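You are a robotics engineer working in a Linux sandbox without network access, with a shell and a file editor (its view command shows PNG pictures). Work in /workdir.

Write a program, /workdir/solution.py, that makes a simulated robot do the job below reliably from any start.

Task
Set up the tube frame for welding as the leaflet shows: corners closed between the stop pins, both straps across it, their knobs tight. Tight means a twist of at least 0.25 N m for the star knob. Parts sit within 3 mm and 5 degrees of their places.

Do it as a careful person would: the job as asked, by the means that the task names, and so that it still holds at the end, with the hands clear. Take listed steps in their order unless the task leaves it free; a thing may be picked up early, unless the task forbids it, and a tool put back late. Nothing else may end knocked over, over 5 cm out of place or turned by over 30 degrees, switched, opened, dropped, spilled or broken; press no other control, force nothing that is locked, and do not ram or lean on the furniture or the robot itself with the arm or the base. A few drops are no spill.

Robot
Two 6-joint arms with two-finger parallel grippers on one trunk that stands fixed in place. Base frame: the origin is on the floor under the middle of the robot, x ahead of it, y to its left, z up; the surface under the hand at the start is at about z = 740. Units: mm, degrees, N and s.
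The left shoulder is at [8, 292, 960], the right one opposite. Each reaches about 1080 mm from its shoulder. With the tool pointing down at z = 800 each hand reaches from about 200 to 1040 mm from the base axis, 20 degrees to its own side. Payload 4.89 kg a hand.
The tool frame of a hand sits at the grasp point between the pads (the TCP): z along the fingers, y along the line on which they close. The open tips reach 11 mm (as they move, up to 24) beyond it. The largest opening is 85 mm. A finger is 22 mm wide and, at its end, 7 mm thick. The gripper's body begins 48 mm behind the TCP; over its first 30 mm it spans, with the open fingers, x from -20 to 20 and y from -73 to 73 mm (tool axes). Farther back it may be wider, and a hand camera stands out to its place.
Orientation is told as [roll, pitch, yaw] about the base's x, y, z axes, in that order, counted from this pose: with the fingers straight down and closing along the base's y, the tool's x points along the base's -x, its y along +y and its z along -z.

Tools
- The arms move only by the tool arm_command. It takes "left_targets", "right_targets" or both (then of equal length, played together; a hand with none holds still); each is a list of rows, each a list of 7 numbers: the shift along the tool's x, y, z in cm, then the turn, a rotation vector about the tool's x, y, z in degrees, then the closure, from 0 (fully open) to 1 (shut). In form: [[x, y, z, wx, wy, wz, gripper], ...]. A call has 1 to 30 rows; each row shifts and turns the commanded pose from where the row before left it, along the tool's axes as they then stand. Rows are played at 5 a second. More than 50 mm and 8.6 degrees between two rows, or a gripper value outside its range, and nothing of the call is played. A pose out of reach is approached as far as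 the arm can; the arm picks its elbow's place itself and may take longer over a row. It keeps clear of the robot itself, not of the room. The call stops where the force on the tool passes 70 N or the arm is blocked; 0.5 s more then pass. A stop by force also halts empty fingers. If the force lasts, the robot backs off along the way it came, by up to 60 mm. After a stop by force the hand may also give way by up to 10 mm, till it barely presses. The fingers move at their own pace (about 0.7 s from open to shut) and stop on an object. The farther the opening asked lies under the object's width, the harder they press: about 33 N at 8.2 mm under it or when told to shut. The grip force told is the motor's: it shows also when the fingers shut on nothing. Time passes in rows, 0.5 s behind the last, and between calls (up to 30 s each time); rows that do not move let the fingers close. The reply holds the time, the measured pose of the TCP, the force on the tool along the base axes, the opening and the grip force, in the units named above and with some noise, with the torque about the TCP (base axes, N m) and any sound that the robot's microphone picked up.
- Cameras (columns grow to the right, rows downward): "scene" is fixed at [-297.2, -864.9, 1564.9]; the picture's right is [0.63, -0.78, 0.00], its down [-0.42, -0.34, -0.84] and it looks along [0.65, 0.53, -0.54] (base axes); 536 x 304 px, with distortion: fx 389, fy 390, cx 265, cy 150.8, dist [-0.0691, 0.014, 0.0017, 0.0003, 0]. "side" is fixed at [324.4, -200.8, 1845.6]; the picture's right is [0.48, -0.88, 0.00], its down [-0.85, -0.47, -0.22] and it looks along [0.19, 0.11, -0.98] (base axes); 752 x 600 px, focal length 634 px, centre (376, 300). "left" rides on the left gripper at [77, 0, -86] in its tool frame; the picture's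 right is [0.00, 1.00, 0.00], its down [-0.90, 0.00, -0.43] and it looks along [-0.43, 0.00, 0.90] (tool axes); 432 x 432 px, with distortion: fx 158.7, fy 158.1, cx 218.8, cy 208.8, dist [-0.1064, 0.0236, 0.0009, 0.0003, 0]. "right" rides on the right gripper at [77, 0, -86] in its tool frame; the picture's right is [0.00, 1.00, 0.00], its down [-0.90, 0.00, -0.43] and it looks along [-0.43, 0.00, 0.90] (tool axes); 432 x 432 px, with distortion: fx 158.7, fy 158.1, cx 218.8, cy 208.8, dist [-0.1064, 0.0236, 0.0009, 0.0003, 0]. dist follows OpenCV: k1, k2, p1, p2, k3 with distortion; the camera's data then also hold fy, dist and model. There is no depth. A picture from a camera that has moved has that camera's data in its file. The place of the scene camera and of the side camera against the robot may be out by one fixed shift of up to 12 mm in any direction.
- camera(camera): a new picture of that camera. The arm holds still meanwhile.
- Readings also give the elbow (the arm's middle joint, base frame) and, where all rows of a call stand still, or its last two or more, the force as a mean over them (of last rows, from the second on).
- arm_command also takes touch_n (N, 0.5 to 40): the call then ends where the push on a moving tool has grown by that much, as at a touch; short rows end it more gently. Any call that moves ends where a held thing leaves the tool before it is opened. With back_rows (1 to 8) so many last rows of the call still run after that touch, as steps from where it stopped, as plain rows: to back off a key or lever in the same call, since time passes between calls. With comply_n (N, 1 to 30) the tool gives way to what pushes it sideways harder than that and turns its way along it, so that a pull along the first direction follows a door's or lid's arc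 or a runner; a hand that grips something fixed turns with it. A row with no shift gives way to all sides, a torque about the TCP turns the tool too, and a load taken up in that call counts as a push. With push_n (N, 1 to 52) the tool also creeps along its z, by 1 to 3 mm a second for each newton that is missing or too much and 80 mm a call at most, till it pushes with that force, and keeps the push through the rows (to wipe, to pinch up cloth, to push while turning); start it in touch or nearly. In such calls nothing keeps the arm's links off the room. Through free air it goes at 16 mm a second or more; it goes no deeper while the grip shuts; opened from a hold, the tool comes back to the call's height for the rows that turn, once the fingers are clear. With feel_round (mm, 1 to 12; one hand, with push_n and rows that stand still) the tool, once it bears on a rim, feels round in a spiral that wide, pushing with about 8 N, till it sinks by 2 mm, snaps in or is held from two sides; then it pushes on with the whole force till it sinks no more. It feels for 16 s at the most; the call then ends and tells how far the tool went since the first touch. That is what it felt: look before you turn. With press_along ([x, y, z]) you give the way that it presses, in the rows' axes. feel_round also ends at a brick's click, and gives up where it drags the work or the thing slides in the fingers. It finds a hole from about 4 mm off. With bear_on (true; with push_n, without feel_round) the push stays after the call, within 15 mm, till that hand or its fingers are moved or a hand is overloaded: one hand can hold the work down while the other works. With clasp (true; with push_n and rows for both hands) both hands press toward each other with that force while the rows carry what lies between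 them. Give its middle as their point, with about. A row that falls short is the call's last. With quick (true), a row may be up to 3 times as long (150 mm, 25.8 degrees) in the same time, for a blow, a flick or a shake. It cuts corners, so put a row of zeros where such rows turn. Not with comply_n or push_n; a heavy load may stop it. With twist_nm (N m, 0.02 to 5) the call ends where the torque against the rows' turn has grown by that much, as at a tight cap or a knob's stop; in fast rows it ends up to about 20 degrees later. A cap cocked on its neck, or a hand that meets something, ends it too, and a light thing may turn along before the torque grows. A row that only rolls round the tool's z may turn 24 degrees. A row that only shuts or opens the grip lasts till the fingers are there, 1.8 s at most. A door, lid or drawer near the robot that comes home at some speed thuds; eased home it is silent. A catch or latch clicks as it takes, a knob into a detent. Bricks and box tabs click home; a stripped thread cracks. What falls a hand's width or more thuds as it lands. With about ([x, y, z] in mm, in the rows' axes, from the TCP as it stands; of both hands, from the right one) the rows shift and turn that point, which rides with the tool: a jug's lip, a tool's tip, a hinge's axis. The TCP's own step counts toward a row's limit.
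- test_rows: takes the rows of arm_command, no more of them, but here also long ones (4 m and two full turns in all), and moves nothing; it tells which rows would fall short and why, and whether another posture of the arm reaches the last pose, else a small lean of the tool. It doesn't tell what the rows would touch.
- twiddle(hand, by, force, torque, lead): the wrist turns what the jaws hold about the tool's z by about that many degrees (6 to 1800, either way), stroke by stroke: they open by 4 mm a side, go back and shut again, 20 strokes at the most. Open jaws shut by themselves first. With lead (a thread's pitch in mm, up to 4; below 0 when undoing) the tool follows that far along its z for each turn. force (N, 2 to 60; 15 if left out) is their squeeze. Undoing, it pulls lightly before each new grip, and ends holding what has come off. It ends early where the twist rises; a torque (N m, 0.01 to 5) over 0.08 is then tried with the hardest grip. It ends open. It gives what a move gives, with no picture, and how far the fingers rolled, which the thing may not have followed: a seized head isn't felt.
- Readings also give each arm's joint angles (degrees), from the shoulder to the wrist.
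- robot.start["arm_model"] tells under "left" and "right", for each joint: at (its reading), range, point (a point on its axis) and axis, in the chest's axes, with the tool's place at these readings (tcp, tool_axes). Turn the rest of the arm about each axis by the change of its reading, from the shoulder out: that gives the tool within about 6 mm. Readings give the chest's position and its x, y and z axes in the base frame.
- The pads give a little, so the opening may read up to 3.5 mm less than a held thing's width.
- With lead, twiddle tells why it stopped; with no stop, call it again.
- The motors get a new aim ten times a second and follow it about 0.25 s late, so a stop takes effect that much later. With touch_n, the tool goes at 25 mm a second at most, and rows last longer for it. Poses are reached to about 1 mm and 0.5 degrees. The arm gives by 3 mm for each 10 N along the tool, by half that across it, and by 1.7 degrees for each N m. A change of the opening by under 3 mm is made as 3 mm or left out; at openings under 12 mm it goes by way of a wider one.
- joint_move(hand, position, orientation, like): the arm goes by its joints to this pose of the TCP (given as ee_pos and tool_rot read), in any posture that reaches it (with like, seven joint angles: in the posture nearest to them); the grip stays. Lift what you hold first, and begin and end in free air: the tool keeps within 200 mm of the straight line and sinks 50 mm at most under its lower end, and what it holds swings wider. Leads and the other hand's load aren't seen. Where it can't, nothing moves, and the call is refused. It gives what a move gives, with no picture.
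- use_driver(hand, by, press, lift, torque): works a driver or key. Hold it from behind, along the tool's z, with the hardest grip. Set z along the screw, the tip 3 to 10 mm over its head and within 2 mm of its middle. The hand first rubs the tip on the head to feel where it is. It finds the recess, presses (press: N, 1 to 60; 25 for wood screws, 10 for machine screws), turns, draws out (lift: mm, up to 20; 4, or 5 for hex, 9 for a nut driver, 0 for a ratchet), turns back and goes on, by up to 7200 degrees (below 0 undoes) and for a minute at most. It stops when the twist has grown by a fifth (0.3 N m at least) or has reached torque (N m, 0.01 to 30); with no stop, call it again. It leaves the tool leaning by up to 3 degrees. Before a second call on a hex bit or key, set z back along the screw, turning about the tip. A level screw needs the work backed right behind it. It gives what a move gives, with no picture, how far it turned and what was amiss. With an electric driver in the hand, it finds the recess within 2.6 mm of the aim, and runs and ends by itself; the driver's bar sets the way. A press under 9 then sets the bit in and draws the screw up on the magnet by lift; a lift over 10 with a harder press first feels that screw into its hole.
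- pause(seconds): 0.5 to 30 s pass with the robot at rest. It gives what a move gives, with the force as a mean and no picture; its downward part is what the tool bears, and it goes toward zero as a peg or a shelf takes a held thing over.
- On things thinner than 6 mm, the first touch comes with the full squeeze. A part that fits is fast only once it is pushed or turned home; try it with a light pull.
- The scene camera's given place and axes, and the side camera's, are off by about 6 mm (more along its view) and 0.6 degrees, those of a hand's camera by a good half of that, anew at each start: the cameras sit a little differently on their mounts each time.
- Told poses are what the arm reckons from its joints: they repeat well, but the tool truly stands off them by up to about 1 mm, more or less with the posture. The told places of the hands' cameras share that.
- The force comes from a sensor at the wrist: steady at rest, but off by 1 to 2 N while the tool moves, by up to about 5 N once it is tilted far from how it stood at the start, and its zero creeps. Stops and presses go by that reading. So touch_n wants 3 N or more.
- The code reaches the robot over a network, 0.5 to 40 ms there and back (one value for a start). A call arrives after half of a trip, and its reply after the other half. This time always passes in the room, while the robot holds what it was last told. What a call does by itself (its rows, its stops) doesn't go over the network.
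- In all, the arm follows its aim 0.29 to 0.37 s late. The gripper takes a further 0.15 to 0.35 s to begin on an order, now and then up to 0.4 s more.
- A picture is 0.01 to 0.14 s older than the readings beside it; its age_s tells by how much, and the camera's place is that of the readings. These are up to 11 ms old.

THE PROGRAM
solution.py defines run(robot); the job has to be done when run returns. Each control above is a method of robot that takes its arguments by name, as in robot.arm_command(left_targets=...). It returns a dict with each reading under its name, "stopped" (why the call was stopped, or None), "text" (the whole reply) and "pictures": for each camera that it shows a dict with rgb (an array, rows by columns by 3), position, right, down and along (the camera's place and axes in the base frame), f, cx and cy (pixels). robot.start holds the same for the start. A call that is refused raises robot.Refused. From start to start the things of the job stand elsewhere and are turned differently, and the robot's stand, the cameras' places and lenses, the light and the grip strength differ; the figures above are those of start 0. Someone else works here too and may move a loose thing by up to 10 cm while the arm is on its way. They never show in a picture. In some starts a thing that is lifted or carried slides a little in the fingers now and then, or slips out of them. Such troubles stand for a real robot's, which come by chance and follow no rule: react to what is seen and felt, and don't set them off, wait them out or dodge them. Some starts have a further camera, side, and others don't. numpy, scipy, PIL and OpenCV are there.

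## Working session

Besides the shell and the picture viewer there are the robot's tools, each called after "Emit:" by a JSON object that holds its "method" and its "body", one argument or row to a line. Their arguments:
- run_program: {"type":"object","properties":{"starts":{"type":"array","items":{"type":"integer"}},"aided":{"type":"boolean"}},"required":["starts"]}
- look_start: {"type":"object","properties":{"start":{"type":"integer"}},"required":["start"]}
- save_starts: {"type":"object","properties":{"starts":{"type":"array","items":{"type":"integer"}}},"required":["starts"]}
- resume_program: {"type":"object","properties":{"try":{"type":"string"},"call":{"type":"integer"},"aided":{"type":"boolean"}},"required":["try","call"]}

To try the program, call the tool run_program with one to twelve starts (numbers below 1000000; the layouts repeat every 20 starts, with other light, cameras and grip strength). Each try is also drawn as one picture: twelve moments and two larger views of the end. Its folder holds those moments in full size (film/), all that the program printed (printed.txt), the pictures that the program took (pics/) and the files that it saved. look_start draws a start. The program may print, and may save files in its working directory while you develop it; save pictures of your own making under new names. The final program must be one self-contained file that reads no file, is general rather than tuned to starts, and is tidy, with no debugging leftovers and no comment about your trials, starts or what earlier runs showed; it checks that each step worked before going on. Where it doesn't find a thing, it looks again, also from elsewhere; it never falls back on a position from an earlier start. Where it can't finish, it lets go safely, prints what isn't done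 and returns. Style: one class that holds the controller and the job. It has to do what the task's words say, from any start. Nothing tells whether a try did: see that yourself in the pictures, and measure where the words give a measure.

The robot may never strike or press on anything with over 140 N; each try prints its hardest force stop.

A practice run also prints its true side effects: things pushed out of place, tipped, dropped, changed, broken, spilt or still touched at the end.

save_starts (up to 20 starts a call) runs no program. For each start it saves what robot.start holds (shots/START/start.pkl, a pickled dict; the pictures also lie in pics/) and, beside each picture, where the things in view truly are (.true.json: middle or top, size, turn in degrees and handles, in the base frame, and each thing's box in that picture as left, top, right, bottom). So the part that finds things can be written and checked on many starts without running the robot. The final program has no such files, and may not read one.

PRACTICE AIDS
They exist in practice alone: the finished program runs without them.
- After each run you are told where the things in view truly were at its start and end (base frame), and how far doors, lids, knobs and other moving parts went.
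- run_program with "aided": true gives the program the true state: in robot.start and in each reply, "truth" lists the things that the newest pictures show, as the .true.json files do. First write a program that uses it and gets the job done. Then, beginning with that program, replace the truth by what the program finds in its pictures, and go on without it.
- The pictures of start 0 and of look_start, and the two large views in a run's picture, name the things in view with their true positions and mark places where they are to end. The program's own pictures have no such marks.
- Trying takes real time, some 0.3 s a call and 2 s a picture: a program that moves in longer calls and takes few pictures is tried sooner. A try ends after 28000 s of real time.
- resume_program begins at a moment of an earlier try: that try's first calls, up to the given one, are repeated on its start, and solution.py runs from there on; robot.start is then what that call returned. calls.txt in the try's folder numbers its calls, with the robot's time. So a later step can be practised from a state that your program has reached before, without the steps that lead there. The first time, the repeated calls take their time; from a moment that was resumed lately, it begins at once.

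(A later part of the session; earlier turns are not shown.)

```bash
cd /workdir; grep -n "FILL\|SETBACK" runs/009_start3/dev.txt | head -32; awk '/FILL/{n++} n==1||n==6' runs/009_start3/dev.txt | cut -c1-170
```

```text
68:FILL stop pin [100. 100.] after call 48 cpu 42
92:FILL stop pin [  0. 150.] after call 63 cpu 42
117:FILL stop pin [-100.  100.] after call 79 cpu 43
142:FILL stop pin [ 100. -100.] after call 95 cpu 44
167:FILL stop pin [   0. -150.] after call 111 cpu 44
192:FILL stop pin [-100. -100.] after call 127 cpu 45
240:FILL long tube [74.3  0. ] after call 149 cpu 46
263:FILL long tube [-74.3   0. ] after call 163 cpu 47
286:FILL short tube [   0. -124.] after call 177 cpu 47
319:SETBACK the short tube is not seen in its place
345:FILL short tube [  0. 124.] after call 206 cpu 50
383:SETBACK the short tube does not go home
419:FILL short tube [  0. 124.] after call 247 cpu 54
459:SETBACK the short tube is not seen in its place
485:FILL short tube [  0. 124.] after call 279 cpu 57
522:SETBACK the short tube does not go home
558:FILL short tube [  0. 124.] after call 319 cpu 61
589:SETBACK the short tube is not seen in its place
615:FILL strap [ 0. 50.] after call 345 cpu 64
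639:FILL strap [  0. -50.] after call 360 cpu 64
685:FILL long tube [74.3  0. ] after call 380 cpu 66
688:SETBACK no part for it can be gripped
714:FILL long tube [74.3  0. ] after call 387 cpu 68
717:SETBACK no part for it can be gripped
743:FILL long tube [74.3  0. ] after call 394 cpu 69
746:SETBACK no part for it can be gripped
770:FILL long tube [74.3  0. ] after call 401 cpu 71
773:SETBACK no part for it can be gripped
794:FILL long tube [74.3  0. ] after call 408 cpu 72
797:SETBACK no part for it can be gripped
815:FILL long tube [74.3  0. ] after call 415 cpu 73
818:SETBACK no part for it can be gripped
FILL stop pin [100. 100.] after call 48 cpu 42
PLAN 0.1s ('right', 4.9, array([ 0.  ,  0.  , 26.94]), [(0.0, 20.0), (0.0, 30.0)], [36, 36])
     c 49 t113 r  [584.7, -281.6, 856.9] [0.0, 0.0, 20.5] F [-0.9, -0.3, 0.1] op 35.7  
   pic 23 call 50
   fit stop pin [ 584.52 -281.59  765.24] yaw -159.5 tilt 0.0 R e0.92 c1.00 n56 | err [-0.48  0.41 -0.76] yaw -90.0 tilt 0
     c 51 t115 r  [584.3, -281.3, 819.7] [-0.1, 0.0, 20.4] F [-0.2, -0.5, 0.1] op 35.7  
     c 52 t116 r {'touch_n': 8} [584.2, -281.5, 799.7] [0.0, 0.0, 20.4] F [-0.8, -0.3, 0.6] op 35.7  
     c 53 t117 r {'touch_n': 8} [585.1, -281.6, 792.0] [-0.1, 0.0, 20.4] F [-0.2, -0.5, 0.4] op 35.7  
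     c 54 t119 r  [585.1, -281.6, 792.0] [0.0, 0.0, 20.9] F [-0.6, -0.4, 0.9] op 24.8  
   pic 24 call 55
   fit stop pin [ 584.91 -281.54  765.24] yaw -159.1 tilt 0.0  e0.91 c0.60 n52 | err [-0.09  0.46 -0.76] yaw -90.0 tilt 0
   fit stop pin [ 584.99 -281.5   765.24] yaw -159.1 tilt 0.0  e0.92 c0.60 n52 | err [-0.01  0.5  -0.76] yaw -90.0 tilt 0
     c 56 t125 r  [765.7, 59.4, 830.6] [-0.1, -0.2, 29.5] F [0.0, -0.3, -1.1] op 24.8  
   pic 25 call 57
   fit stop pin [766.12  59.81 803.84] yaw -150.5 tilt 0.2  e0.89 c0.97 n64 | err [ 0.12  0.81 -0.16] yaw -81.0 tilt 0
   fit stop pin [765.92  59.67 804.56] yaw -150.5 tilt 1.6  e0.90 c0.97 n65 | err [-0.08  0.67  0.56] yaw -81.0 tilt 0
   fit plate [664.27 -39.48 772.23] yaw -0.1 tilt 0.0  e1.00 c0.00 n220
     c 58 t127 r {'touch_n': 10} [764.8, 59.9, 824.0] [0.4, 0.0, 30.0] F [-0.3, 0.0, -0.7] op 24.8  
     c 59 t129 r {'touch_n': 4} [764.5, 60.4, 816.7] [-0.3, 0.1, 30.0] F [0.9, 0.8, 0.3] op 24.8 stopped in row 8 (right hand): the force on the tool changed by as muc 
     c 60 t136 r {'push_n': 14, 'feel_round': 4} [764.5, 60.0, 801.8] [0.0, 0.3, 30.1] F [1.5, 0.2, 1.0] op 24.8 stopped in row 8 (right hand): it sank and bears again, o
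     c 61 t137 r  [764.5, 60.0, 801.8] [0.0, 0.3, 30.1] F [0.3, -0.4, -0.2] op 35.9  
     c 62 t138 r  [764.8, 60.1, 865.9] [0.0, 0.3, 30.1] F [-0.4, -0.4, -0.6] op 35.9  
   pic 26 call 63
   fit stop pin [764.36  60.21 776.23] yaw -149.9 tilt 0.0 R e0.93 c1.00 n56 | err [-0.64  0.21  0.23] yaw -81.0 tilt 0
FILL stop pin [-100. -100.] after call 127 cpu 45
PLAN 0.0s ('right', 6.2, array([ 0.  ,  0.  , 26.94]), [(0.0, -4.0), (0.0, 30.0)], [36, 36])
     c 128 t242 r  [523.7, -396.8, 858.4] [-0.2, 0.3, -4.0] F [0.2, -0.2, -0.1] op 35.9  
   pic 43 call 129
   fit stop pin [ 524.68 -397.47  765.23] yaw 176.2 tilt 0.0 R e0.91 c1.00 n56 | err [-0.32  0.53 -0.77] yaw -90.0 tilt 0
     c 130 t243 r  [525.5, -397.3, 819.6] [0.3, 0.1, -3.9] F [-0.1, -0.1, 0.6] op 35.9  
     c 131 t245 r {'touch_n': 8} [524.3, -397.9, 799.3] [-0.3, -0.1, -3.9] F [-0.1, -0.6, 0.5] op 35.9  
     c 132 t246 r {'touch_n': 8} [524.8, -397.3, 792.1] [0.3, 0.1, -3.6] F [0.1, -0.7, 0.6] op 35.9  
     c 133 t247 r  [524.8, -397.2, 792.1] [0.3, 0.1, -3.6] F [0.0, -0.5, 0.5] op 24.8  
   pic 44 call 134
   fit stop pin [ 525.32 -396.89  765.24] yaw 176.4 tilt 0.3  e0.89 c0.55 n52 | err [ 0.32  0.11 -0.76] yaw -90.0 tilt 0
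   fit stop pin [ 525.42 -396.9   765.24] yaw 176.4 tilt 0.3  e0.89 c0.55 n52 | err [ 0.42  0.1  -0.76] yaw -90.0 tilt 0
     c 135 t252 r  [563.7, -139.7, 829.5] [-0.2, -0.1, 29.7] F [-0.2, -0.3, -0.8] op 24.8  
   pic 45 call 136
   fit stop pin [ 564.49 -139.69  802.64] yaw -150.3 tilt 0.3  e0.88 c0.97 n64 | err [ 0.49  0.31 -0.36] yaw -57.0 tilt 0
   fit stop pin [ 564.58 -139.65  802.78] yaw -150.3 tilt 1.6  e0.86 c0.97 n65 | err [ 0.58  0.35 -0.22] yaw -57.0 tilt 0
   fit plate [664.86 -39.99 772.02] yaw -0.1 tilt 0.0  e0.98 c0.00 n73
     c 137 t254 r {'touch_n': 10} [564.0, -140.0, 823.4] [0.2, 0.1, 30.2] F [-0.3, 0.1, -0.8] op 24.8  
     c 138 t256 r {'touch_n': 4} [564.8, -139.6, 814.4] [0.0, 0.5, 29.7] F [1.0, 0.5, -2.0] op 24.8 stopped in row 10 (right hand): the force on the tool changed by as mu
     c 139 t258 r {'push_n': 14} [564.8, -139.8, 804.4] [0.0, 0.2, 29.7] F [-0.7, 0.2, 6.7] op 24.8  
     c 140 t259 r  [564.6, -139.7, 804.4] [-0.2, 0.1, 29.7] F [1.7, -0.1, 4.4] op 24.8  
     c 141 t261 r  [564.7, -139.7, 804.4] [-0.2, 0.1, 29.7] F [0.0, -0.9, 0.6] op 35.9  
     c 142 t262 r  [564.5, -139.3, 867.1] [-0.1, 0.4, 29.7] F [-0.1, -0.3, -0.3] op 35.9  
   pic 46 call 143
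   fit stop pin [ 565.33 -139.32  776.23] yaw -150.3 tilt 0.0 R e0.95 c1.00 n56 | err [ 0.33  0.68 -1.77] yaw -57.0 tilt 0
     c 144 t265 r  [674.3, 60.4, 911.8] [0.0, -0.1, 0.1] F [-0.2, 0.1, -0.2] op 85.3  
   pic 47 call 145
     c 146 t268 r  [793.8, -39.7, 911.6] [0.0, -0.1, 0.1] F [-0.1, 0.2, -0.4] op 85.3  
   pic 48 call 147
     c 148 t270 r  [674.0, -139.2, 911.7] [0.0, -0.1, 0.1] F [0.4, -0.1, -0.4] op 85.3  
   pic 49 call 149
STOCK
   fit block [ 554.19 -340.12  750.24] yaw -89.9 tilt 0.0 R e0.85 c0.65 n88
   fit long tube [614.   269.54 752.23] yaw -0.3 tilt 0.0 R e0.82 c0.85 n75 | err [0.   1.54 0.23] yaw 0.0 tilt 0
   fit long tube [674.89 178.43 752.23] yaw 174.1 tilt 180.0 R e0.90 c0.84 n98 | err [-0.11  0.43  0.23] yaw -6.0 tilt 0
   fit short tube [643.75 319.18 752.23] yaw 1.9 tilt 180.0 R e0.85 c0.70 n40 | err [-0.25  0.18  0.23] yaw -178.0 tilt 0
   fit short tube [547.49 384.27 752.23] yaw -8.6 tilt 180.0 R e0.87 c0.65 n17 | err [0.49 2.27 0.23] yaw 173.0 tilt 0
   fit strap [ 703.48 -348.05  744.72] yaw 88.2 tilt 180.0 R e1.00 c0.98 n105 | err [-0.52 -0.05 -0.28] yaw -92.0 tilt 0
   fit strap [ 648.75 -384.42  744.73] yaw -96.7 tilt 0.0 R e0.96 c0.96 n86 | err [-1.25  0.58 -0.27] yaw -97.0 tilt 0
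   fit star knob [ 818.03 -295.85  751.23] yaw 56.7 tilt 0.0 R e0.85 c0.65 n270 | err [-0.97  0.15  0.23] yaw -64.0 tilt 0
   fit star knob [ 784.79 -374.22  751.24] yaw 4.2 tilt 0.0 R e0.89 c0.69 n229 | err [-1.21 -0.22  0.24] yaw -56.0 tilt 0
   fit stop pin [764.15  59.77 776.22] yaw -149.9 tilt 0.0 R e0.97 c0.99 n160 | err [-0.85 -0.23  0.22] yaw -81.0 tilt 0
   fit stop pin [664.91 110.12 776.22] yaw 44.8 tilt 0.0 R e0.97 c0.98 n160 | err [-0.09  0.12  0.22] yaw -63.0 tilt 0
   fit stop pin [564.78  60.91 776.24] yaw 45.2 tilt 0.0 R e0.99 c0.87 n107 | err [-0.22  0.91  0.24] yaw -50.0 tilt 0
   fit stop pin [ 764.31 -139.5   776.22] yaw 15.1 tilt 0.0 R e0.96 c1.00 n160 | err [-0.69  0.5   0.22] yaw -85.0 tilt 0
   fit stop pin [ 664.4  -190.18  776.25] yaw 14.8 tilt 0.0 R e0.95 c1.00 n160 | err [-0.6  -0.18 -0.75] yaw -73.0 tilt 0
   fit stop pin [ 564.24 -139.46  776.24] yaw -150.3 tilt 0.0 R e0.45 c0.77 n107 | err [-0.76  0.54 -1.76] yaw -57.0 tilt 0
STOCK lacking []
```

```bash
cd /workdir && wc -l src/*.py && cat src/a_geometry.py
```

```text
  349 src/a_geometry.py
  381 src/b_vision.py
  590 src/d_job.py
   73 src/z_dev.py
 1393 total
"""Set up the tube frame for welding, in the order of the leaflet.

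Six stop pins go into the plate, then the long and the short tubes between
them, the two straps onto the studs, and last the star knobs, screwed tight.

Both hand cameras are calibrated on the plate's grid of holes. Each part is
found by fitting its outline to the pictures: where it lies, again in the
fingers, and once more in its place. Lengths are in mm, angles in degrees, and
a pose is a 4x4 matrix.
"""
from collections import Counter
from contextlib import suppress
from functools import cache
from itertools import product
from types import SimpleNamespace

import cv2
import numpy as np
from numpy.linalg import inv, norm
from scipy import ndimage
from scipy.optimize import least_squares
from scipy.spatial import Delaunay
from scipy.spatial.transform import Rotation

SIDE = {"left": 1, "right": -1}
UP = np.array([0.0, 0.0, 1.0])
DOWN = np.diag([-1.0, 1.0, -1.0, 1.0])  # the tool with its fingers straight down
FULL_OPENING = 85.0
WRIST_BACK = 242.0                      # from the TCP to the wrist's middle
WRIST_LINK = 100.0                      # from there to the end of the forearm
ARM_LENGTH = 818.0                      # from the shoulder to there, nearly stretched
ARM_GIVE = 0.3                          # mm for each N along the tool
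PLATE_HEIGHT = 32.0                     # the plate's face over the table
BLOCK_HEIGHT = 21.0
STUD_HEIGHT = 46.0
HOLE_PITCH = 50.0
AREA_STEP = 7.0                         # between the places at which things are looked for
THREAD_LEAD = 1.5
THREAD_LENGTH = 9.0                     # how far a knob goes down as it is screwed on
KNOB_TORQUE = 0.4                       # N m; 0.25 counts as tight
TOLERANCE = (2.4, 4.0)                  # mm and degrees within which a part is taken to be in place
MOST_TRIES = 9

# How far a pose may be off, along and about three axes.
FREE = (5, 5, 5, 10, 10, 10)
ASKEW = (2, 2, 0.3, 1, 1, 5)            # known from several sides, but not lying level
RESTING = (5, 5, 0.05, 0.05, 0.05, 10)
ANCHORED = (1, 1, 0.5, 0.02, 0.02, 0.1)  # the plate, as one posture of an arm sees it
FIRM = (0.5, 0.5, 0.03, 0.03, 0.03, 0.5)  # this and the next two: in the fingers, by the tool's axes
SHIFTED = (10, 0.5, 0.03, 0.03, 0.03, 2)
SLID = (5, 0.5, 5, 0.3, 10, 1)

# Where the hand stands for its pictures: (shift from the plate's middle, turn).
CALIBRATION_STANCES = [((20, 0, 140), (0, 0, 0)), ((0, 30, 110), (0, 0, 75)), ((0, -30, 110), (0, 0, -75)),
                       ((-20, 0, 110), (0, 20, 0)), ((10, 0, 110), (22, -10, 0)), ((10, 0, 110), (-22, -10, 0))]
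SURVEY_STANCES = [((70, 90, 190), (0, -30, 0)), ((170, 400, 170), (0, -15, 0)), ((120, 270, 160), (0, 0, 0)),
                  ((20, 430, 170), (0, 0, 0)), ((-40, 260, 160), (0, 0, 0))]


# ---------------------------------------------------------------- geometry

def pose(position=(0, 0, 0), turn=(0, 0, 0)):
    """A pose, or a stack of them, from positions and rotation vectors."""
    position, turn = np.broadcast_arrays(np.array(position, float), np.array(turn, float))
    matrix = np.tile(np.eye(4), position.shape[:-1] + (1, 1))
    matrix[..., :3, :3] = Rotation.from_rotvec(turn.copy(), degrees=True).as_matrix()
    matrix[..., :3, 3] = position
    return matrix


def spin(angle):
    return pose(turn=np.multiply.outer(angle, UP))


def turn_of(matrix):
    return Rotation.from_matrix(matrix[..., :3, :3]).as_rotvec(degrees=True)


def moved(matrix, shift=(0, 0, 0), turn=(0, 0, 0)):
    """The pose, shifted and turned about its own origin along the base axes."""
    result = pose(turn=turn) @ matrix @ pose(np.zeros(np.shape(shift)))
    result[..., :3, 3] = matrix[..., :3, 3] + shift
    return result


def transform(matrix, points):
    return points @ np.swapaxes(matrix[..., :3, :3], -1, -2) + matrix[..., None, :3, 3]


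def unit(vectors):
    return vectors / (norm(vectors, axis=-1, keepdims=True) + 1e-12)


def dot(a, b):
    return np.einsum("...i,...i->...", a, b)


def ramp(value, zero, one):
    return np.clip((value - zero) / (one - zero), 0, 1)


def tilt(axis):
    """The angle between a unit vector and the vertical."""
    return np.degrees(np.arccos(np.clip(axis[..., 2], -1, 1)))


def righting(axis):
    """The shortest rotation vector that turns a unit vector straight up."""
    return unit(np.cross(axis + [1e-9, 0, 0], UP)) * tilt(axis)[..., None]


def grid(*axes):
    return np.stack(np.meshgrid(*axes, indexing="ij"), -1).reshape(-1, len(axes)).astype(float)


def box_points(low, high, step):
    """Points on the faces of a box."""
    points = grid(*[np.linspace(a, b, int(np.ceil(abs(b - a) / step)) + 1) for a, b in zip(low, high)])
    return points[(np.isclose(points, low) | np.isclose(points, high)).any(1)]


def finger_reach(opening):
    """How far the fingertips stand beyond the TCP."""
    return np.sqrt(57.15 ** 2 - (opening / 2 - 4.9) ** 2) - 32.7


def gripper_boxes(opening):
    """Opposite corners, in the tool frame, of boxes round the fingers, the gripper's body and the camera."""
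    half, tip = opening / 2, finger_reach(opening)
    finger = np.array([[(-11, half, tip - 38), (11, half + 7.5, tip)],
                       [(-14, half, tip - 58), (14, half + 30, tip - 38)],
                       [(-19, half, -85), (19, 68, tip - 58)]])
    return np.r_[finger, finger * (1, -1, 1), [[(-20, -40, -95), (20, 40, -48)],
                                               [(-58, -40, -190), (40, 40, -90)],
                                               [(62, -22, -124), (108, 22, -78)]]]


@cache
def gripper_corners(opening):
    return np.concatenate([box_points(*box, 200) for box in gripper_boxes(opening)])


@cache
def gripper_points(opening):
    steps = (6, 8, 12, 6, 8, 12, 14, 25, 16)
    return np.concatenate([box_points(*box, step) for box, step in zip(gripper_boxes(opening), steps)])


# ------------------------------------------------------------------ shapes

def to_box(points, half, middle=(0, 0, 0)):
    return (np.abs(points - middle) - half).max(-1)


def to_cylinder(points, radius, bottom, top):
    x, y, z = np.moveaxis(points, -1, 0)
    return np.maximum(np.hypot(x, y) - radius, np.maximum(bottom - z, z - top))


def ring(radius, z, count=24):
    angle = np.arange(count) * 2 * np.pi / count
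    radius = radius(angle) if callable(radius) else radius
    return np.c_[radius * np.cos(angle), radius * np.sin(angle), np.full(count, z)]


def rectangle(half_x, half_y, z):
    return np.array([(-half_x, -half_y, z), (half_x, -half_y, z), (half_x, half_y, z), (-half_x, half_y, z)])


def star(angle):
    return 18.2 + 2.5 * np.cos(6 * angle)


def edges_of(rings):
    """(point, tangent, one face's normal, the other's) along the edges of a stack of rings."""
    rings = np.array(rings, float)
    after = np.roll(rings, -1, 1)
    sides = unit(np.cross(after[:-1] - rings[1:], after[1:] - rings[:-1]))
    cap = np.tile(UP, (1, rings.shape[1], 1))
    faces = np.concatenate([-cap, sides, cap])
    lines = []
    for k, i in np.ndindex(rings.shape[:2]):
        lines.append((rings[k, i], after[k, i], faces[k, i], faces[k + 1, i]))
        if k + 1 < len(rings):
            lines.append((rings[k, i], rings[k + 1, i], sides[k, i - 1], sides[k, i]))
    edges = []
    for a, b, one, other in lines:
        count = max(1, int(np.sqrt(norm(b - a)) - 0.5))
        edges += [(a + (b - a) * (j + 0.5) / count, unit(b - a), one, other) for j in range(count)]
    return edges


def rim_of(middle, radius, normal=UP):
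    """Edge entries for the mouth of a hole in a face with this normal."""
    return [(middle + point, unit(np.cross(UP, point)), normal, normal) for point in ring(radius, 0, 12)]


def rims_of_bore(radius, half_length):
    return rim_of(half_length * UP, radius) + rim_of(-half_length * UP, radius, -UP)


def skin_of(corners, distance):
    """Points all over a shape, for telling whether it touches something."""
    points = box_points(corners.min(0), corners.max(0), 7)
    return np.r_[corners, points[distance(points) < 0.1]]


def shape(colour, distance, painted, plain=(), **more):
    """A model: edges where it has its colour, other edges, and a signed distance."""
    edges = np.array([*painted, *plain])
    model = dict(colour=colour, distance=distance, points=edges[:, 0], tangents=edges[:, 1],
                 normals=edges[:, 2:], painted=np.arange(len(edges)) < len(painted),
                 radius=norm(edges[:, 0], axis=1).max(), foot=-edges[:, 0, 2].min(),
                 creases=True, round=False, skin=skin_of(edges[:, 0], distance), lean_axes=np.array([(1, 0, 0), (-1, 0, 0)]), same=spin([0]), rests=spin([0]))
    return SimpleNamespace(**{**model, **more})


def tube_shape(length):
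    outer, inner = length / 2, length / 2 - 25
    corners = np.array([(-outer, -12.5, 0), (outer, -12.5, 0), (inner, 12.5, 0), (-inner, 12.5, 0)])

    def distance(points):
        mitre = (np.abs(points[..., 0]) + points[..., 1] - inner - 12.5) / np.sqrt(2)
        return np.maximum(to_box(points, (outer, 12.5, 12.5)), mitre)

    return shape("blue", distance, edges_of([corners - 12.5 * UP, corners + 12.5 * UP]),
                 creases=False, same=pose(turn=[(0, 0, 0), (0, 180, 0)]), rests=QUARTER_ROLLS, leans=(0, 30, 38),
                 grips=bar_grips(25, 25, (9, 4, 0, -4.5)), depth=25, forces=(6, 12))


def to_plate(points):
    folded = np.concatenate([np.abs(points[..., :2]), points[..., 2:]], -1)
    return np.minimum.reduce([to_box(points, (125, 175, 6), (0, 0, -6)),
                              to_box(folded, (145, 13, 3), (0, 125, 3 - PLATE_HEIGHT)),
                              to_cylinder(folded - (0, 50, 0), 4.5, 0, STUD_HEIGHT)])


def to_pin(points):
    return np.minimum(to_cylinder(points, 12.5 - 2.5 * ramp(points[..., 2], 17, 20.5), -4.5, 20.5),
                      to_cylinder(points, 7.8, -20.5, 0))


def to_knob(points):
    lobes = star(np.arctan2(points[..., 1], points[..., 0])) * (1 - 0.11 * ramp(points[..., 2], 9.5, 11.5))
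    return np.minimum(to_cylinder(points, lobes, -1.5, 11.5), to_cylinder(points, 10, -11.5, 0))


def leaflet_shape():
    """A sheet that leans back on its stand."""
    lean = pose(turn=(0, -63, 0))[:3, :3]
    edges = np.array(edges_of([rectangle(148.5, 210, -0.5), rectangle(148.5, 210, 0)])) @ lean.T
    return shape("bright", lambda points: np.maximum(to_box(points, (97, 210, 133), (29, 0, 0)), points @ lean[:, 2]),
                 edges, creases=False)


def grips_of(width, height, depths, offsets=(0,), middle=0, lean=180, roll=0):
    """Grips across a part's y, each as (the tool's pose on the part, width, cost).

    The fingertips go by `depths` beyond the middle of the sides that they hold.
    """
    grips = []
    for depth, offset, angle, side in product(depths, offsets, range(-lean, lean, 5), (0, 180)):
        tool = pose((offset, 0, middle), (roll, 0, 0)) @ pose(turn=(0, angle, 0)) @ spin(side) @ DOWN
        grips.append((tool @ pose((depth - finger_reach(width)) * UP), width,
                      40 / (height / 2 + depth) + abs(offset) / 12))
    return grips


def bar_grips(width, height, depths):
    """Grips for a bar that lies flat or on its side."""
    offsets = (0, 15, -15, 29, -29, 45, -45)
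    return (grips_of(width, height, [depth for depth in depths if height / 2 + depth >= 6], offsets, lean=30)
            + grips_of(height, width, depths, offsets, lean=15, roll=90)
            + grips_of(height, width, depths, offsets, lean=15, roll=-90))


QUARTER_ROLLS = pose(turn=[(angle, 0, 0) for angle in (0, 90, 180, 270)])
# The plate's frame: its origin in the middle of the face, y through both studs.
HOLES = np.array([(x, y, 0.0) for x in range(-100, 101, 50) for y in range(-150, 151, 50)
                  if (x, abs(y)) != (0, 50)])

# same: turns that leave a part as it was; rests: the ways in which it can lie;
# leans: how far from upright it may be set down on the way to a better grip;
# depth: how far it goes down from the first touch into its place;
# forces: the touch that stops it on that way, and the push that then seats it (N).
SHAPES = {
    "plate": shape(None, to_plate, [], [edge for hole in HOLES for edge in rim_of(hole, 8)], radius=220.0),
    "leaflet": leaflet_shape(),
    "tin": shape("green", lambda points: to_cylinder(points, 33, -75, 75), edges_of([ring(33, -75), ring(33, 75)])),
    "block": shape("wood", lambda points: to_box(points, (82, 54, 10.5)),
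                   edges_of([rectangle(82, 54, -10.5), rectangle(82, 54, 10.5)])),
    "stop pin": shape("yellow", to_pin, edges_of([ring(12.5, -4), ring(12.5, 17), ring(9.9, 20.5)]),
                      edges_of([ring(7.8, -20.5), ring(7.8, -3)]), round=True,
                      same=spin(np.arange(0, 360, 15)), rests=QUARTER_ROLLS, leans=(0, 90), lean_axes=np.array([(0, 1, 0), (0, -1, 0)]),
                      grips=grips_of(25, 25, (9.5, 5, 2, -2), middle=8), depth=16, forces=(4, 14)),
    "long tube": tube_shape(273),
    "short tube": tube_shape(173),
    "strap": shape("red", lambda points: to_box(points, (84, 13, 5)),
                   edges_of([rectangle(84, 13, -5), rectangle(84, 13, 5)]), rims_of_bore(5.4, 5),
                   same=pose(turn=[(0, 0, 0), (0, 0, 180), (0, 180, 0), (180, 0, 0)]),
                   rests=QUARTER_ROLLS, leans=(0, 30, 45, 55),
                   grips=bar_grips(26, 10, (3.4, 1, -3)), depth=21, forces=(22, 45)),
    "star knob": shape("dark", to_knob,
                       edges_of([ring(star, -1.5, 48), ring(star, 9.5, 48), ring(star, 11.5, 48) * (0.89, 0.89, 1)]),
                       edges_of([ring(10, -11.5), ring(10, -1)]) + rims_of_bore(5.3, 11.5),
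                       same=spin(np.arange(0, 360, 60)), rests=QUARTER_ROLLS, leans=(0, 25, 45, 90), lean_axes=np.array([(0, 1, 0), (0, -1, 0)]), grips_level=pose(17 * UP) @ DOWN,
                       grips=grips_of(37, 13, (11, 7, 3), middle=5), depth=2, forces=(4, 8)),
}

# The leaflet's steps: each kind of part with its places in the plate's frame.
STEPS = {
    "stop pin": [pose((x, y, 4.5)) for x, y in
                 [(100, 100), (0, 150), (-100, 100), (100, -100), (0, -150), (-100, -100)]],
    "long tube": [pose((74.3, 0, 12.5), 90 * UP), pose((-74.3, 0, 12.5), -90 * UP)],
    "short tube": [pose((0, -124, 12.5)), pose((0, 124, 12.5), 180 * UP)],
    "strap": [pose((0, 50, 30)), pose((0, -50, 30))],
    "star knob": [pose((0, 50, 46.5)), pose((0, -50, 46.5))],
}


def clearance(things, points):
    """How far each point is from the nearest of these things, told up to 40 mm."""
    least = np.full(points.shape[:-1], 40.0)
    for thing in things:
        offset = points - thing.pose[:3, 3]
        near = dot(offset, offset) < (thing.shape.radius + 40) ** 2
        least[near] = np.minimum(least[near], thing.shape.distance(offset[near] @ thing.pose[:3, :3]))
    return least


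def new_thing(kind, where, resting=False):
    return SimpleNamespace(kind=kind, shape=SHAPES[kind], pose=where, resting=resting,
                           edge_match=0.0, colour_match=0.0, edges_seen=0)



def misfit(thing, goal):
    """How far a part is from a pose, in mm and in degrees; turns that make no difference are left out."""
    change = inv(goal) @ thing.pose
    turns_freely = len(thing.shape.same) > 4
    angle = tilt(change[:3, 2]) if turns_freely else norm(turn_of(change @ thing.shape.same), axis=1).min()
    return np.array([norm(change[:3, 3]), angle])


def between_pads(held, grip):
    """A part's pose in the tool's frame once the pads have centred and squared it."""
    across = held[:3, :3] @ grip[:3, 1]
    held = moved(held, turn=np.degrees(np.cross(across, (0, 1, 0))))
    return moved(held, (0, -(held @ grip)[1, 3], 0))
```

```bash
cd /workdir && cat src/b_vision.py
```

```text
# ------------------------------------------------------------------ vision

def told_camera(picture):
    axes = np.array([picture["right"], picture["down"], picture["along"]], float).T
    return pose(picture["position"], turn_of(axes))


def make_view(picture, mount, white, tool, opening):
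    """A hand camera's picture with its corrected pose and a mask of what the gripper leaves free."""
    rgb = picture["rgb"].astype(np.float32)
    view = SimpleNamespace(
        told=told_camera(picture), camera=told_camera(picture) @ mount,
        focal=np.array([picture["f"], picture.get("fy", picture["f"])]),
        centre=np.array([picture["cx"], picture["cy"]]) - 0.5, dist=picture.get("dist", np.zeros(5)),
        light=((rgb + 2) / 257) ** 2.2, log=np.log(cv2.GaussianBlur(rgb, (0, 0), 0.7) + 4),
        white=white, colours={}, tool=tool, boxes=gripper_boxes(opening)[:7],
        free=np.zeros(rgb.shape[:2], np.float32))
    view.free[3:int(0.75 * len(rgb)), 3:-3] = 1
    view.frame = view.free
    return masked(view, [transform(tool, box_points(*box, 100)) for box in view.boxes])


def masked(view, clouds):
    """The view without the pixels that these convex clouds of points cover."""
    covered = np.zeros(view.free.shape, np.uint8)
    for cloud in clouds:
        cv2.fillConvexPoly(covered, cv2.convexHull(project(view, cloud).round().astype(np.int32)), 1)
    return SimpleNamespace(**{**vars(view), "free": view.free * (1 - cv2.dilate(covered, None))})


def project(view, points):
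    local = (points - view.camera[:3, 3]) @ view.camera[:3, :3]
    depth = np.maximum(local[..., 2], 0.3 * norm(local, axis=-1) + 1e-6)
    x, y = local[..., 0] / depth, local[..., 1] / depth
    r2 = x * x + y * y
    k1, k2, p1, p2, k3 = view.dist
    gain = 1 + r2 * (k1 + r2 * (k2 + r2 * k3))
    return np.stack([x * gain + 2 * p1 * x * y + p2 * (r2 + 2 * x * x),
                     y * gain + p1 * (r2 + 2 * y * y) + 2 * p2 * x * y], -1) * view.focal + view.centre


def sample(image, pixels, how=cv2.INTER_LINEAR):
    """An image's values at pixel positions of any array shape."""
    count = pixels.size // 2
    table = np.zeros((count // 1024 + 1, 1024, 2), np.float32)
    table.reshape(-1, 2)[:count] = pixels.reshape(-1, 2)
    values = cv2.remap(image, table, None, how, borderMode=cv2.BORDER_REPLICATE)
    return values.reshape(table.size // 2, -1)[:count].reshape(pixels.shape[:-1] + image.shape[2:])


def colour_map(view, colour):
    """How much each pixel looks like this colour, from 0 to 1; the plate's steel is the white."""
    if colour not in view.colours:
        red, green, blue = np.moveaxis(view.log - view.white, -1, 0)
        if colour == "yellow":
            value = ramp(green - blue - 1.3 * (red - green), 0.08, 0.24) * ramp(red - green, 0.05, 0.1)
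        elif colour == "wood":
            value = ramp(green - blue, 0.12, 0.24) * ramp(red - green, 0.08, 0.16)
        elif colour == "red":
            value = ramp(red - 2 * green + blue, 0.08, 0.3) * ramp(red - green, 0.1, 0.2)
        elif colour == "blue":
            value = ramp(blue - red, 0.02, 0.065) * ramp(blue - red, 0.35, 0.25)
        elif colour == "green":
            value = ramp(green - red, 0.15, 0.35) * ramp(green - blue, 0.03, 0.1)
        elif colour == "dark":
            grey = ramp(red - green, 0.16, 0.11) * ramp(red - green, -0.1, -0.05) * ramp(blue - red, 0.07, 0.02)
            around = ndimage.uniform_filter(ndimage.grey_closing(green, 61), 21)
            value = ramp(around - green, 0.05, 0.9) * grey
        else:
            value = ramp(ndimage.grey_closing(green, 5) - np.percentile(green, 75), -0.5, 0.6)
        view.colours[colour] = value.astype(np.float32)
    return view.colours[colour]


def ray_hits(things, points, directions):
    rays = points[:, None] + unit(directions)[:, None] * np.r_[1:12:1.5, 12:80:4][:, None]
    return clearance(things, rays).min(1) < -0.4


def in_sight(view, points, things):
    """Which points are in the picture and hidden neither by the gripper nor by these things."""
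    eye = view.camera[None, :3, 3]
    start, end = transform(inv(view.tool), eye), transform(inv(view.tool), points)
    crossing = (view.boxes - start) / (end - start + 1e-9)[:, None, None]
    enter, leave = crossing.min(2).max(-1), crossing.max(2).min(-1)
    behind_gripper = (np.maximum(enter, 0) < np.minimum(leave, 0.97)).any(1)
    return (sample(view.frame, project(view, points)) > 0.99) & ~behind_gripper & ~ray_hits(things, points, eye - points)


def outward(model, index, sight):
    """The directions that lead off a model across these edges, at right angles to the line of sight."""
    across = unit(np.cross(model.tangents[index], sight))
    return across * np.where(dot(across, model.normals[index].sum(1)) < 0, -1, 1)[:, None]


def nearness(view, points):
    return ramp(norm(points - view.camera[:3, 3], axis=-1), 650, 250) ** 2


def overlap(model, poses, views, gap):
    """For each pose, how well the model's outline has its colour inside and another outside."""
    points, normals = model.points[model.painted], model.normals[model.painted]
    total, weight = np.zeros(len(poses)), np.full(len(poses), 1e-6)
    for view in (view for view in views if nearness(view, poses[:, :3, 3]).max() > 0.1):
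        eye = np.einsum("nji,nj->ni", poses[:, :3, :3], view.camera[:3, 3] - poses[:, :3, 3])
        facing = [eye @ normals[:, k].T > dot(points, normals[:, k]) for k in (0, 1)]
        which, index = np.nonzero(facing[0] != facing[1])
        axes = poses[which, :3, :3]
        edge = np.einsum("nij,nj->ni", axes, points[index]) + poses[which, :3, 3]
        off = gap * np.einsum("nij,nj->ni", axes, outward(model, index, eye[which] - points[index]))
        pixels = project(view, np.stack([edge - off, edge + off]))
        inside, outside = sample(colour_map(view, model.colour), pixels)
        seen, near = sample(view.free, pixels[0]), nearness(view, poses[:, :3, 3])
        total += near * np.bincount(which, seen * (inside - 0.8 * outside), len(poses))
        weight += near * np.bincount(which, 0.85 * seen + 0.15, len(poses))
    return total / weight


def climb(model, poses, views, spread, rng):
    """Improve each pose by random steps that shrink from `spread`; gives them with the best first."""
    tries = 32
    for scale in np.geomspace(1, 0.12, 10):
        steps = rng.normal(size=(len(poses), tries, 7)) * (rng.random((len(poses), tries, 7)) < 0.4) * scale
        steps[:, 0] = 0
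        steps = steps.reshape(-1, 7) * (*spread, model.radius / 5)
        trial = moved(np.repeat(poses, tries, 0) @ pose(steps[:, 6:] * (1, 0, 0)), steps[:, :3], steps[:, 3:6])
        score = overlap(model, trial, views, 1.5 + 4 * scale).reshape(-1, tries)
        poses = trial[score.argmax(1) + tries * np.arange(len(poses))]
    return poses[np.argsort(-score.max(1))]


def match_edges(thing, view, others, reach):
    """Look up to `reach` pixels across each visible edge of a thing for that edge in the picture.

    Gives the edge points, the directions across them, the offsets found (mm),
    the size of a pixel there (mm), and how clear each edge is, from 0 to 1.
    """
    model = thing.shape
    sight = transform(inv(thing.pose), view.camera[None, :3, 3]) - model.points
    facing = dot(sight[:, None], model.normals) > 0
    outline = facing[:, 0] != facing[:, 1]
    crease = model.creases & facing.all(1) & (np.abs(model.normals[..., 2]).max(1) > 0.99)
    index = np.flatnonzero(outline | crease)
    points = transform(thing.pose, model.points[index])
    across = outward(model, index, sight[index]) @ thing.pose[:3, :3].T
    alike = [other for other in others if other.shape.colour == model.colour]
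    blends = outline[index] & ray_hits(alike, points + 2 * across, points - view.camera[:3, 3])
    shows = in_sight(view, points, [thing, *others]) & ~blends
    index, points, across = index[shows], points[shows], across[shows]
    along = model.tangents[index] @ thing.pose[:3, :3].T
    pixel = 1 / norm(project(view, points + across) - project(view, points), axis=1)

    steps = np.arange(-reach - 2, reach + 2.01, 0.25)
    lines = points[:, None] + across[:, None] * (pixel[:, None] * steps)[..., None]
    light = np.mean([sample(view.light, project(view, lines + (side * pixel[:, None] * along)[:, None]),
                            cv2.INTER_CUBIC) for side in (-0.8, 0, 0.8)], 0)
    slope = ndimage.gaussian_filter1d(light, 2, axis=1, order=1)
    level = ndimage.gaussian_filter1d(light, 4, axis=1) + 0.01
    strength = 4 * norm(slope / level, axis=-1)
    if model.colour:
        colour = sample(colour_map(view, model.colour), project(view, lines))
        inside, outside = np.roll(colour, 7, 1), np.roll(colour, -7, 1)
        fitting = np.where(outline[index, None], ramp(inside - 0.75 * outside, 0, 0.4),
                           ramp(np.minimum(inside, outside), 0, 0.3))
        strength = np.minimum(strength, 0.4) * np.where(model.painted[index, None], 0.25 + 0.75 * fitting, 1)
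    steep = norm(slope / level.mean(1, keepdims=True), axis=-1)
    before, after = np.roll(steep, 1, 1), np.roll(steep, -1, 1)
    peaks = (steep >= before) & (steep > after) & (np.abs(steps) <= reach)
    merit = peaks * np.sqrt(strength) * np.exp(-(steps / reach) ** 2)
    best = np.arange(len(points)), merit.argmax(1)
    between = 0.125 * (before - after)[best] / np.minimum((before - 2 * steep + after)[best], -1e-9)
    offset = (steps[best[1]] + np.clip(between, -0.25, 0.25)) * pixel
    return points, across, offset, pixel, ramp(strength[best], 0.03, 0.1) * peaks[best]


def apart_from(things, views):
    known = [transform(thing.pose, thing.shape.points) for thing in things if thing.kind in STEPS]
    return [masked(view, known) for view in views]


def fit(thing, views, others, doubt, frame=np.eye(3), reaches=(5, 4, 3, 2, 2, 2)):
    """The thing with its pose fitted to the edges in the pictures, and how well its edges and colour then match.

    doubt: how far the given pose may be off, along and about the frame's axes.
    """
    found = new_thing(thing.kind, thing.pose, thing.resting)
    model, middle = thing.shape, thing.pose[:3, 3]
    views = [view for view in views if nearness(view, middle) > 0.15] or views[:1]
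    others = [other for other in others
              if other is not thing and norm(other.pose[:3, 3] - middle) < other.shape.radius + model.radius + 60]
    idle_turn = np.r_[0, 0, 0, thing.pose[:3, 2] @ frame] * model.round
    stiffness = np.diag(1 / np.square(doubt)) + 100 * np.outer(idle_turn, idle_turn)
    change = np.zeros(6)
    for reach in reaches:
        matches = [match_edges(found, view, others, reach) for view in views]
        points, across, offset, pixel, clear = (np.concatenate(column) for column in zip(*matches))
        if len(points) < 8:
            return new_thing(thing.kind, thing.pose, thing.resting)
        slopes = np.c_[across @ frame, np.radians(np.cross(points - found.pose[:3, 3], across)) @ frame]
        step = np.zeros(6)
        for width in (reach, reach / 2, reach / 4):
            error = (offset - slopes @ step) / pixel
            weighted = slopes.T * clear / (1 + (error / width) ** 2) ** 2 / (0.6 * pixel) ** 2
            step = np.linalg.solve(weighted @ slopes + stiffness, weighted @ offset - stiffness @ change)
        change += step
        found.pose = moved(found.pose, frame @ step[:3], frame @ step[3:])
    agree = clear * ramp(np.abs(offset - slopes @ step) / np.maximum(pixel, 0.8), 1.5, 0.7)
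    shares = (across @ found.pose[:3, :3]) ** 2 + 1 / len(points)
    found.edge_match, found.edges_seen = min(agree @ shares / shares.sum(0)), len(points)
    if model.colour:
        found.colour_match = overlap(model, found.pose[None], apart_from(others, views), 4)[0]
    return found


def likeness(thing):
    return thing.edge_match + thing.colour_match + 0.15 * thing.resting


def convincing(thing):
    return thing.edge_match > 0.5 and thing.colour_match > 0.15 and likeness(thing) > 1.1


def settled(model, where, others):
    """The pose near this one in which a model lies level on the table or on another thing; or None."""
    up = max(model.rests[:, 2, :3] @ where[:3, :3].T, key=lambda axis: axis[2])
    level = moved(where, turn=righting(up))
    above = transform(level, model.points)[:, 2].min() - others[0].pose[2, 3]
    surfaces = [-PLATE_HEIGHT, BLOCK_HEIGHT - PLATE_HEIGHT, 0, 25, 35]
    if model.round and level[2, 2] > 0.99:
        surfaces += [surface - model.depth for surface in surfaces[1:3]]
    for surface in sorted(surfaces, key=lambda z: abs(z - above)):
        trial = moved(level, (surface - above) * UP)
        gaps = clearance(others, transform(trial, model.points))
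        borne = surface == -PLATE_HEIGHT or gaps.min() < 2
        if tilt(up) < 25 and abs(surface - above) < 9 and borne and gaps[model.painted].min() > -3:
            return trial
    return None


def likely_poses(model, views, others, area):
    """Rough poses for the middle of a model: where the pictures show a patch of its colour and size."""
    places = transform(others[0].pose, grid(*area))
    total, weight = 0, 0.2
    for view in views:
        pixels = project(view, places)
        seen = sample(view.free, pixels) * nearness(view, places)
        total, weight = total + seen * sample(colour_map(view, model.colour), pixels), weight + seen
    share = (total / weight).astype(np.float32)
    share[share > 0.2] *= clearance(others, places[share > 0.2]) > 2
    share = share.reshape([len(axis) for axis in area]) ** 2
    half = model.points[model.painted, :2].max(0)
    steps = AREA_STEP * np.arange(-(half.max() // AREA_STEP) - 3, half.max() // AREA_STEP + 4)
    angles = np.arange(0, 180, 6 if half[0] > 1.2 * half[1] else 180)
    scores = []
    for angle in angles:
        gap = (np.abs(grid(steps, steps) @ spin(angle)[:2, :2]) - half).max(1).reshape(len(steps), -1)
        inside, around = ramp(gap, 1, -4), ramp(np.abs(gap - 10), 8, 2)
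        scores.append(cv2.filter2D(share, -1, inside / inside.sum() - 0.7 * around / around.sum()))
    best, turn = np.max(scores, 0), angles[np.argmax(scores, 0)]
    peaks = np.argsort(-(best * (best == ndimage.maximum_filter(best, 7))).ravel())[:5]
    return pose(places[peaks], turn.reshape(-1, 1)[peaks] * UP)


def search(kind, views, others, area, rng):
    """The thing of this kind, in an area round the plate (the first of the others), that fits the pictures best."""
    model = SHAPES[kind]
    rest = apart_from(others, views)
    heights = model.points[model.painted, 2]
    middle = pose((heights.min() + heights.max()) / 2 * UP)
    rolls = middle @ model.rests @ inv(middle)

    def each(poses, turns):
        return (poses[:, None] @ turns).reshape(-1, 4, 4)

    poses = each(each(likely_poses(model, rest, others, area), spin(np.arange(0, 360, 20))), model.rests @ inv(middle))
    poses = climb(model, poses[np.argsort(-overlap(model, poses, rest, 6))[:8]], rest, (6, 6, 6, 0, 0, 8), rng)
    poses = climb(model, each(poses[:2], rolls), rest, (5, 5, 4, 8, 8, 8), rng)
    found = [fit(new_thing(kind, where), views, others, FREE) for where in each(poses[:1], rolls)]
    for where in [poses[0], *(thing.pose for thing in found)]:
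        level = settled(model, where, others)
        if level is not None:
            found.append(fit(new_thing(kind, level, resting=True), views, others, RESTING))
    return max(found, key=likeness)


def search_standing(kind, views, others, area, rng):
    """The same for a tall thing that stands on the table."""
    model = SHAPES[kind]
    spots = grid(area[0][::3], area[1][::3], [model.foot - PLATE_HEIGHT], (-12, 0, 12))
    poses = others[0].pose @ pose(spots[:, :3], spots[:, 3:] * UP)
    poses = poses[clearance(others, transform(poses, model.points[::5])).min(1) > 5]
    poses = climb(model, poses[np.argsort(-overlap(model, poses, views, 14))[:12]], views, (12, 12, 0, 0, 0, 5), rng)
    return fit(new_thing(kind, poses[0], resting=True), views, others, RESTING)


def dark_spots(view, z):
    """The middles of all round dark spots of a hole's size, taken to lie at this height."""
    steps = np.arange(-440, 441, 2.0)
    points = grid(view.camera[0, 3] + 100 + steps, view.camera[1, 3] + steps, [z]).reshape(len(steps), -1, 3)
    pixels = project(view, points)
    level = sample(view.log, pixels).mean(-1)
    soft = cv2.GaussianBlur(level, (0, 0), 1.0)
    around = np.min([np.roll(soft, shift, (0, 1)) for shift in np.round(ring(7.5, 0, 12)[:, :2]).astype(int)], 0)
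    free = ndimage.minimum_filter(sample(view.free, pixels), 9)
    contrast = (around - cv2.GaussianBlur(level, (0, 0), 1.6)) * free
    return points[(contrast > 0.25) & (contrast == ndimage.maximum_filter(contrast, 13))]


def find_grid(view, z):
    """The plate's rough pose from its holes, and by how many holes it beats the next best; or None."""
    spots = dark_spots(view, z)[:, :2]
    cells, lattice = [], None
    for spot in spots:
        for x, y in (spots - spot)[np.abs(norm(spots - spot, axis=1) - HOLE_PITCH) < 6]:
            angle = (np.degrees(np.arctan2(y, x)) + 45) % 90 - 45
            trial = np.vstack([HOLE_PITCH * spin(angle)[:2, :2].T, spot])
            for reach in (1.5, 3, 8):
                exact = (spots - trial[2]) @ inv(trial[:2])
                whole = np.round(exact)
                hit = (norm(exact - whole, axis=1) < 0.14) & (norm(whole, axis=1) < reach)
                trial, _, rank, _ = np.linalg.lstsq(np.c_[whole[hit], np.ones(hit.sum())], spots[hit], rcond=None)
                if rank < 3:
                    break
            if rank == 3 and hit.sum() > len(cells):
                cells, lattice = whole[hit], trial
    if len(cells) < 8:
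        return None
    seen = set(map(tuple, cells))
    options = []
    for quarter in (0, 90):
        pattern = np.round(transform(spin(quarter), HOLES)[:, :2] / HOLE_PITCH)
        options += [(len(seen & set(map(tuple, pattern + middle))), -quarter, middle)
                    for middle in product(range(-6, 7), repeat=2)]
    second, (count, quarter, middle) = sorted(options)[-2:]
    eye = view.camera[:3, 3]
    scale = np.sqrt(abs(np.linalg.det(lattice[:2]))) / HOLE_PITCH
    angle = np.degrees(np.arctan2(lattice[0, 1] - lattice[1, 0], lattice[0, 0] + lattice[1, 1])) + quarter
    return pose(eye + (np.r_[np.r_[middle, 1] @ lattice, z] - eye) / scale, angle * UP), count - second[0]


def sight_holes(view, plate):
    """The holes whose round rims show in a picture: their places on the plate, and where they are seen."""
    middles = dark_spots(view, plate[2, 3])
    rays, radii = ring(1, 0), np.arange(3, 13.01, 0.25)
    design = np.c_[rays[:, :2], np.ones(len(rays))]
    if not len(middles):
        return middles, middles
    for _ in range(3):
        pixels = project(view, middles[:, None, None] + rays[:, None] * radii[:, None])
        slope = ndimage.gaussian_filter1d(sample(view.light, pixels, cv2.INTER_CUBIC).mean(-1), 2.5, order=1)
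        weights = np.maximum(slope - 0.7 * slope.max(-1, keepdims=True), 0) + 1e-12
        rim = weights @ radii / weights.sum(-1)
        circle = rim @ np.linalg.pinv(design).T
        middles[:, :2] += circle[:, :2]
    gaps = norm(middles[:, None] - transform(plate, HOLES), axis=-1)
    good = ((np.std(circle @ design.T - rim, axis=1) < 0.5) & (np.abs(circle[:, 2] - 8.2) < 1.2)
            & (sample(view.free, pixels).min((1, 2)) > 0.99) & (gaps.min(1) < 20))
    return HOLES[gaps.argmin(1)[good]], middles[good]


def solve_mount(views, plate):
    """The camera's offset on its mount, the level plate's pose, and the holes' median error in pixels."""
    def unpack(values):
        return pose(values[:3], values[3:6]), moved(plate, values[6:9], values[9] * UP)

    def errors(values):
        mount, where = unpack(values)
        for view in views:
            view.camera = view.told @ mount
        return np.concatenate([(project(view, transform(where, holes)) - pixels).ravel()
                               for view, holes, pixels in sightings])

    values = np.zeros(10)
    for _ in range(3):
        seen = [(view, *sight_holes(view, unpack(values)[1])) for view in views]
        sightings = [(view, holes, project(view, middles)) for view, holes, middles in seen if len(holes) > 3]
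        if len(sightings) < 4:
            return np.eye(4), plate, np.inf
        values = least_squares(errors, values, loss="soft_l1", f_scale=0.3).x
    return *unpack(values), np.median(np.abs(errors(values)))
```

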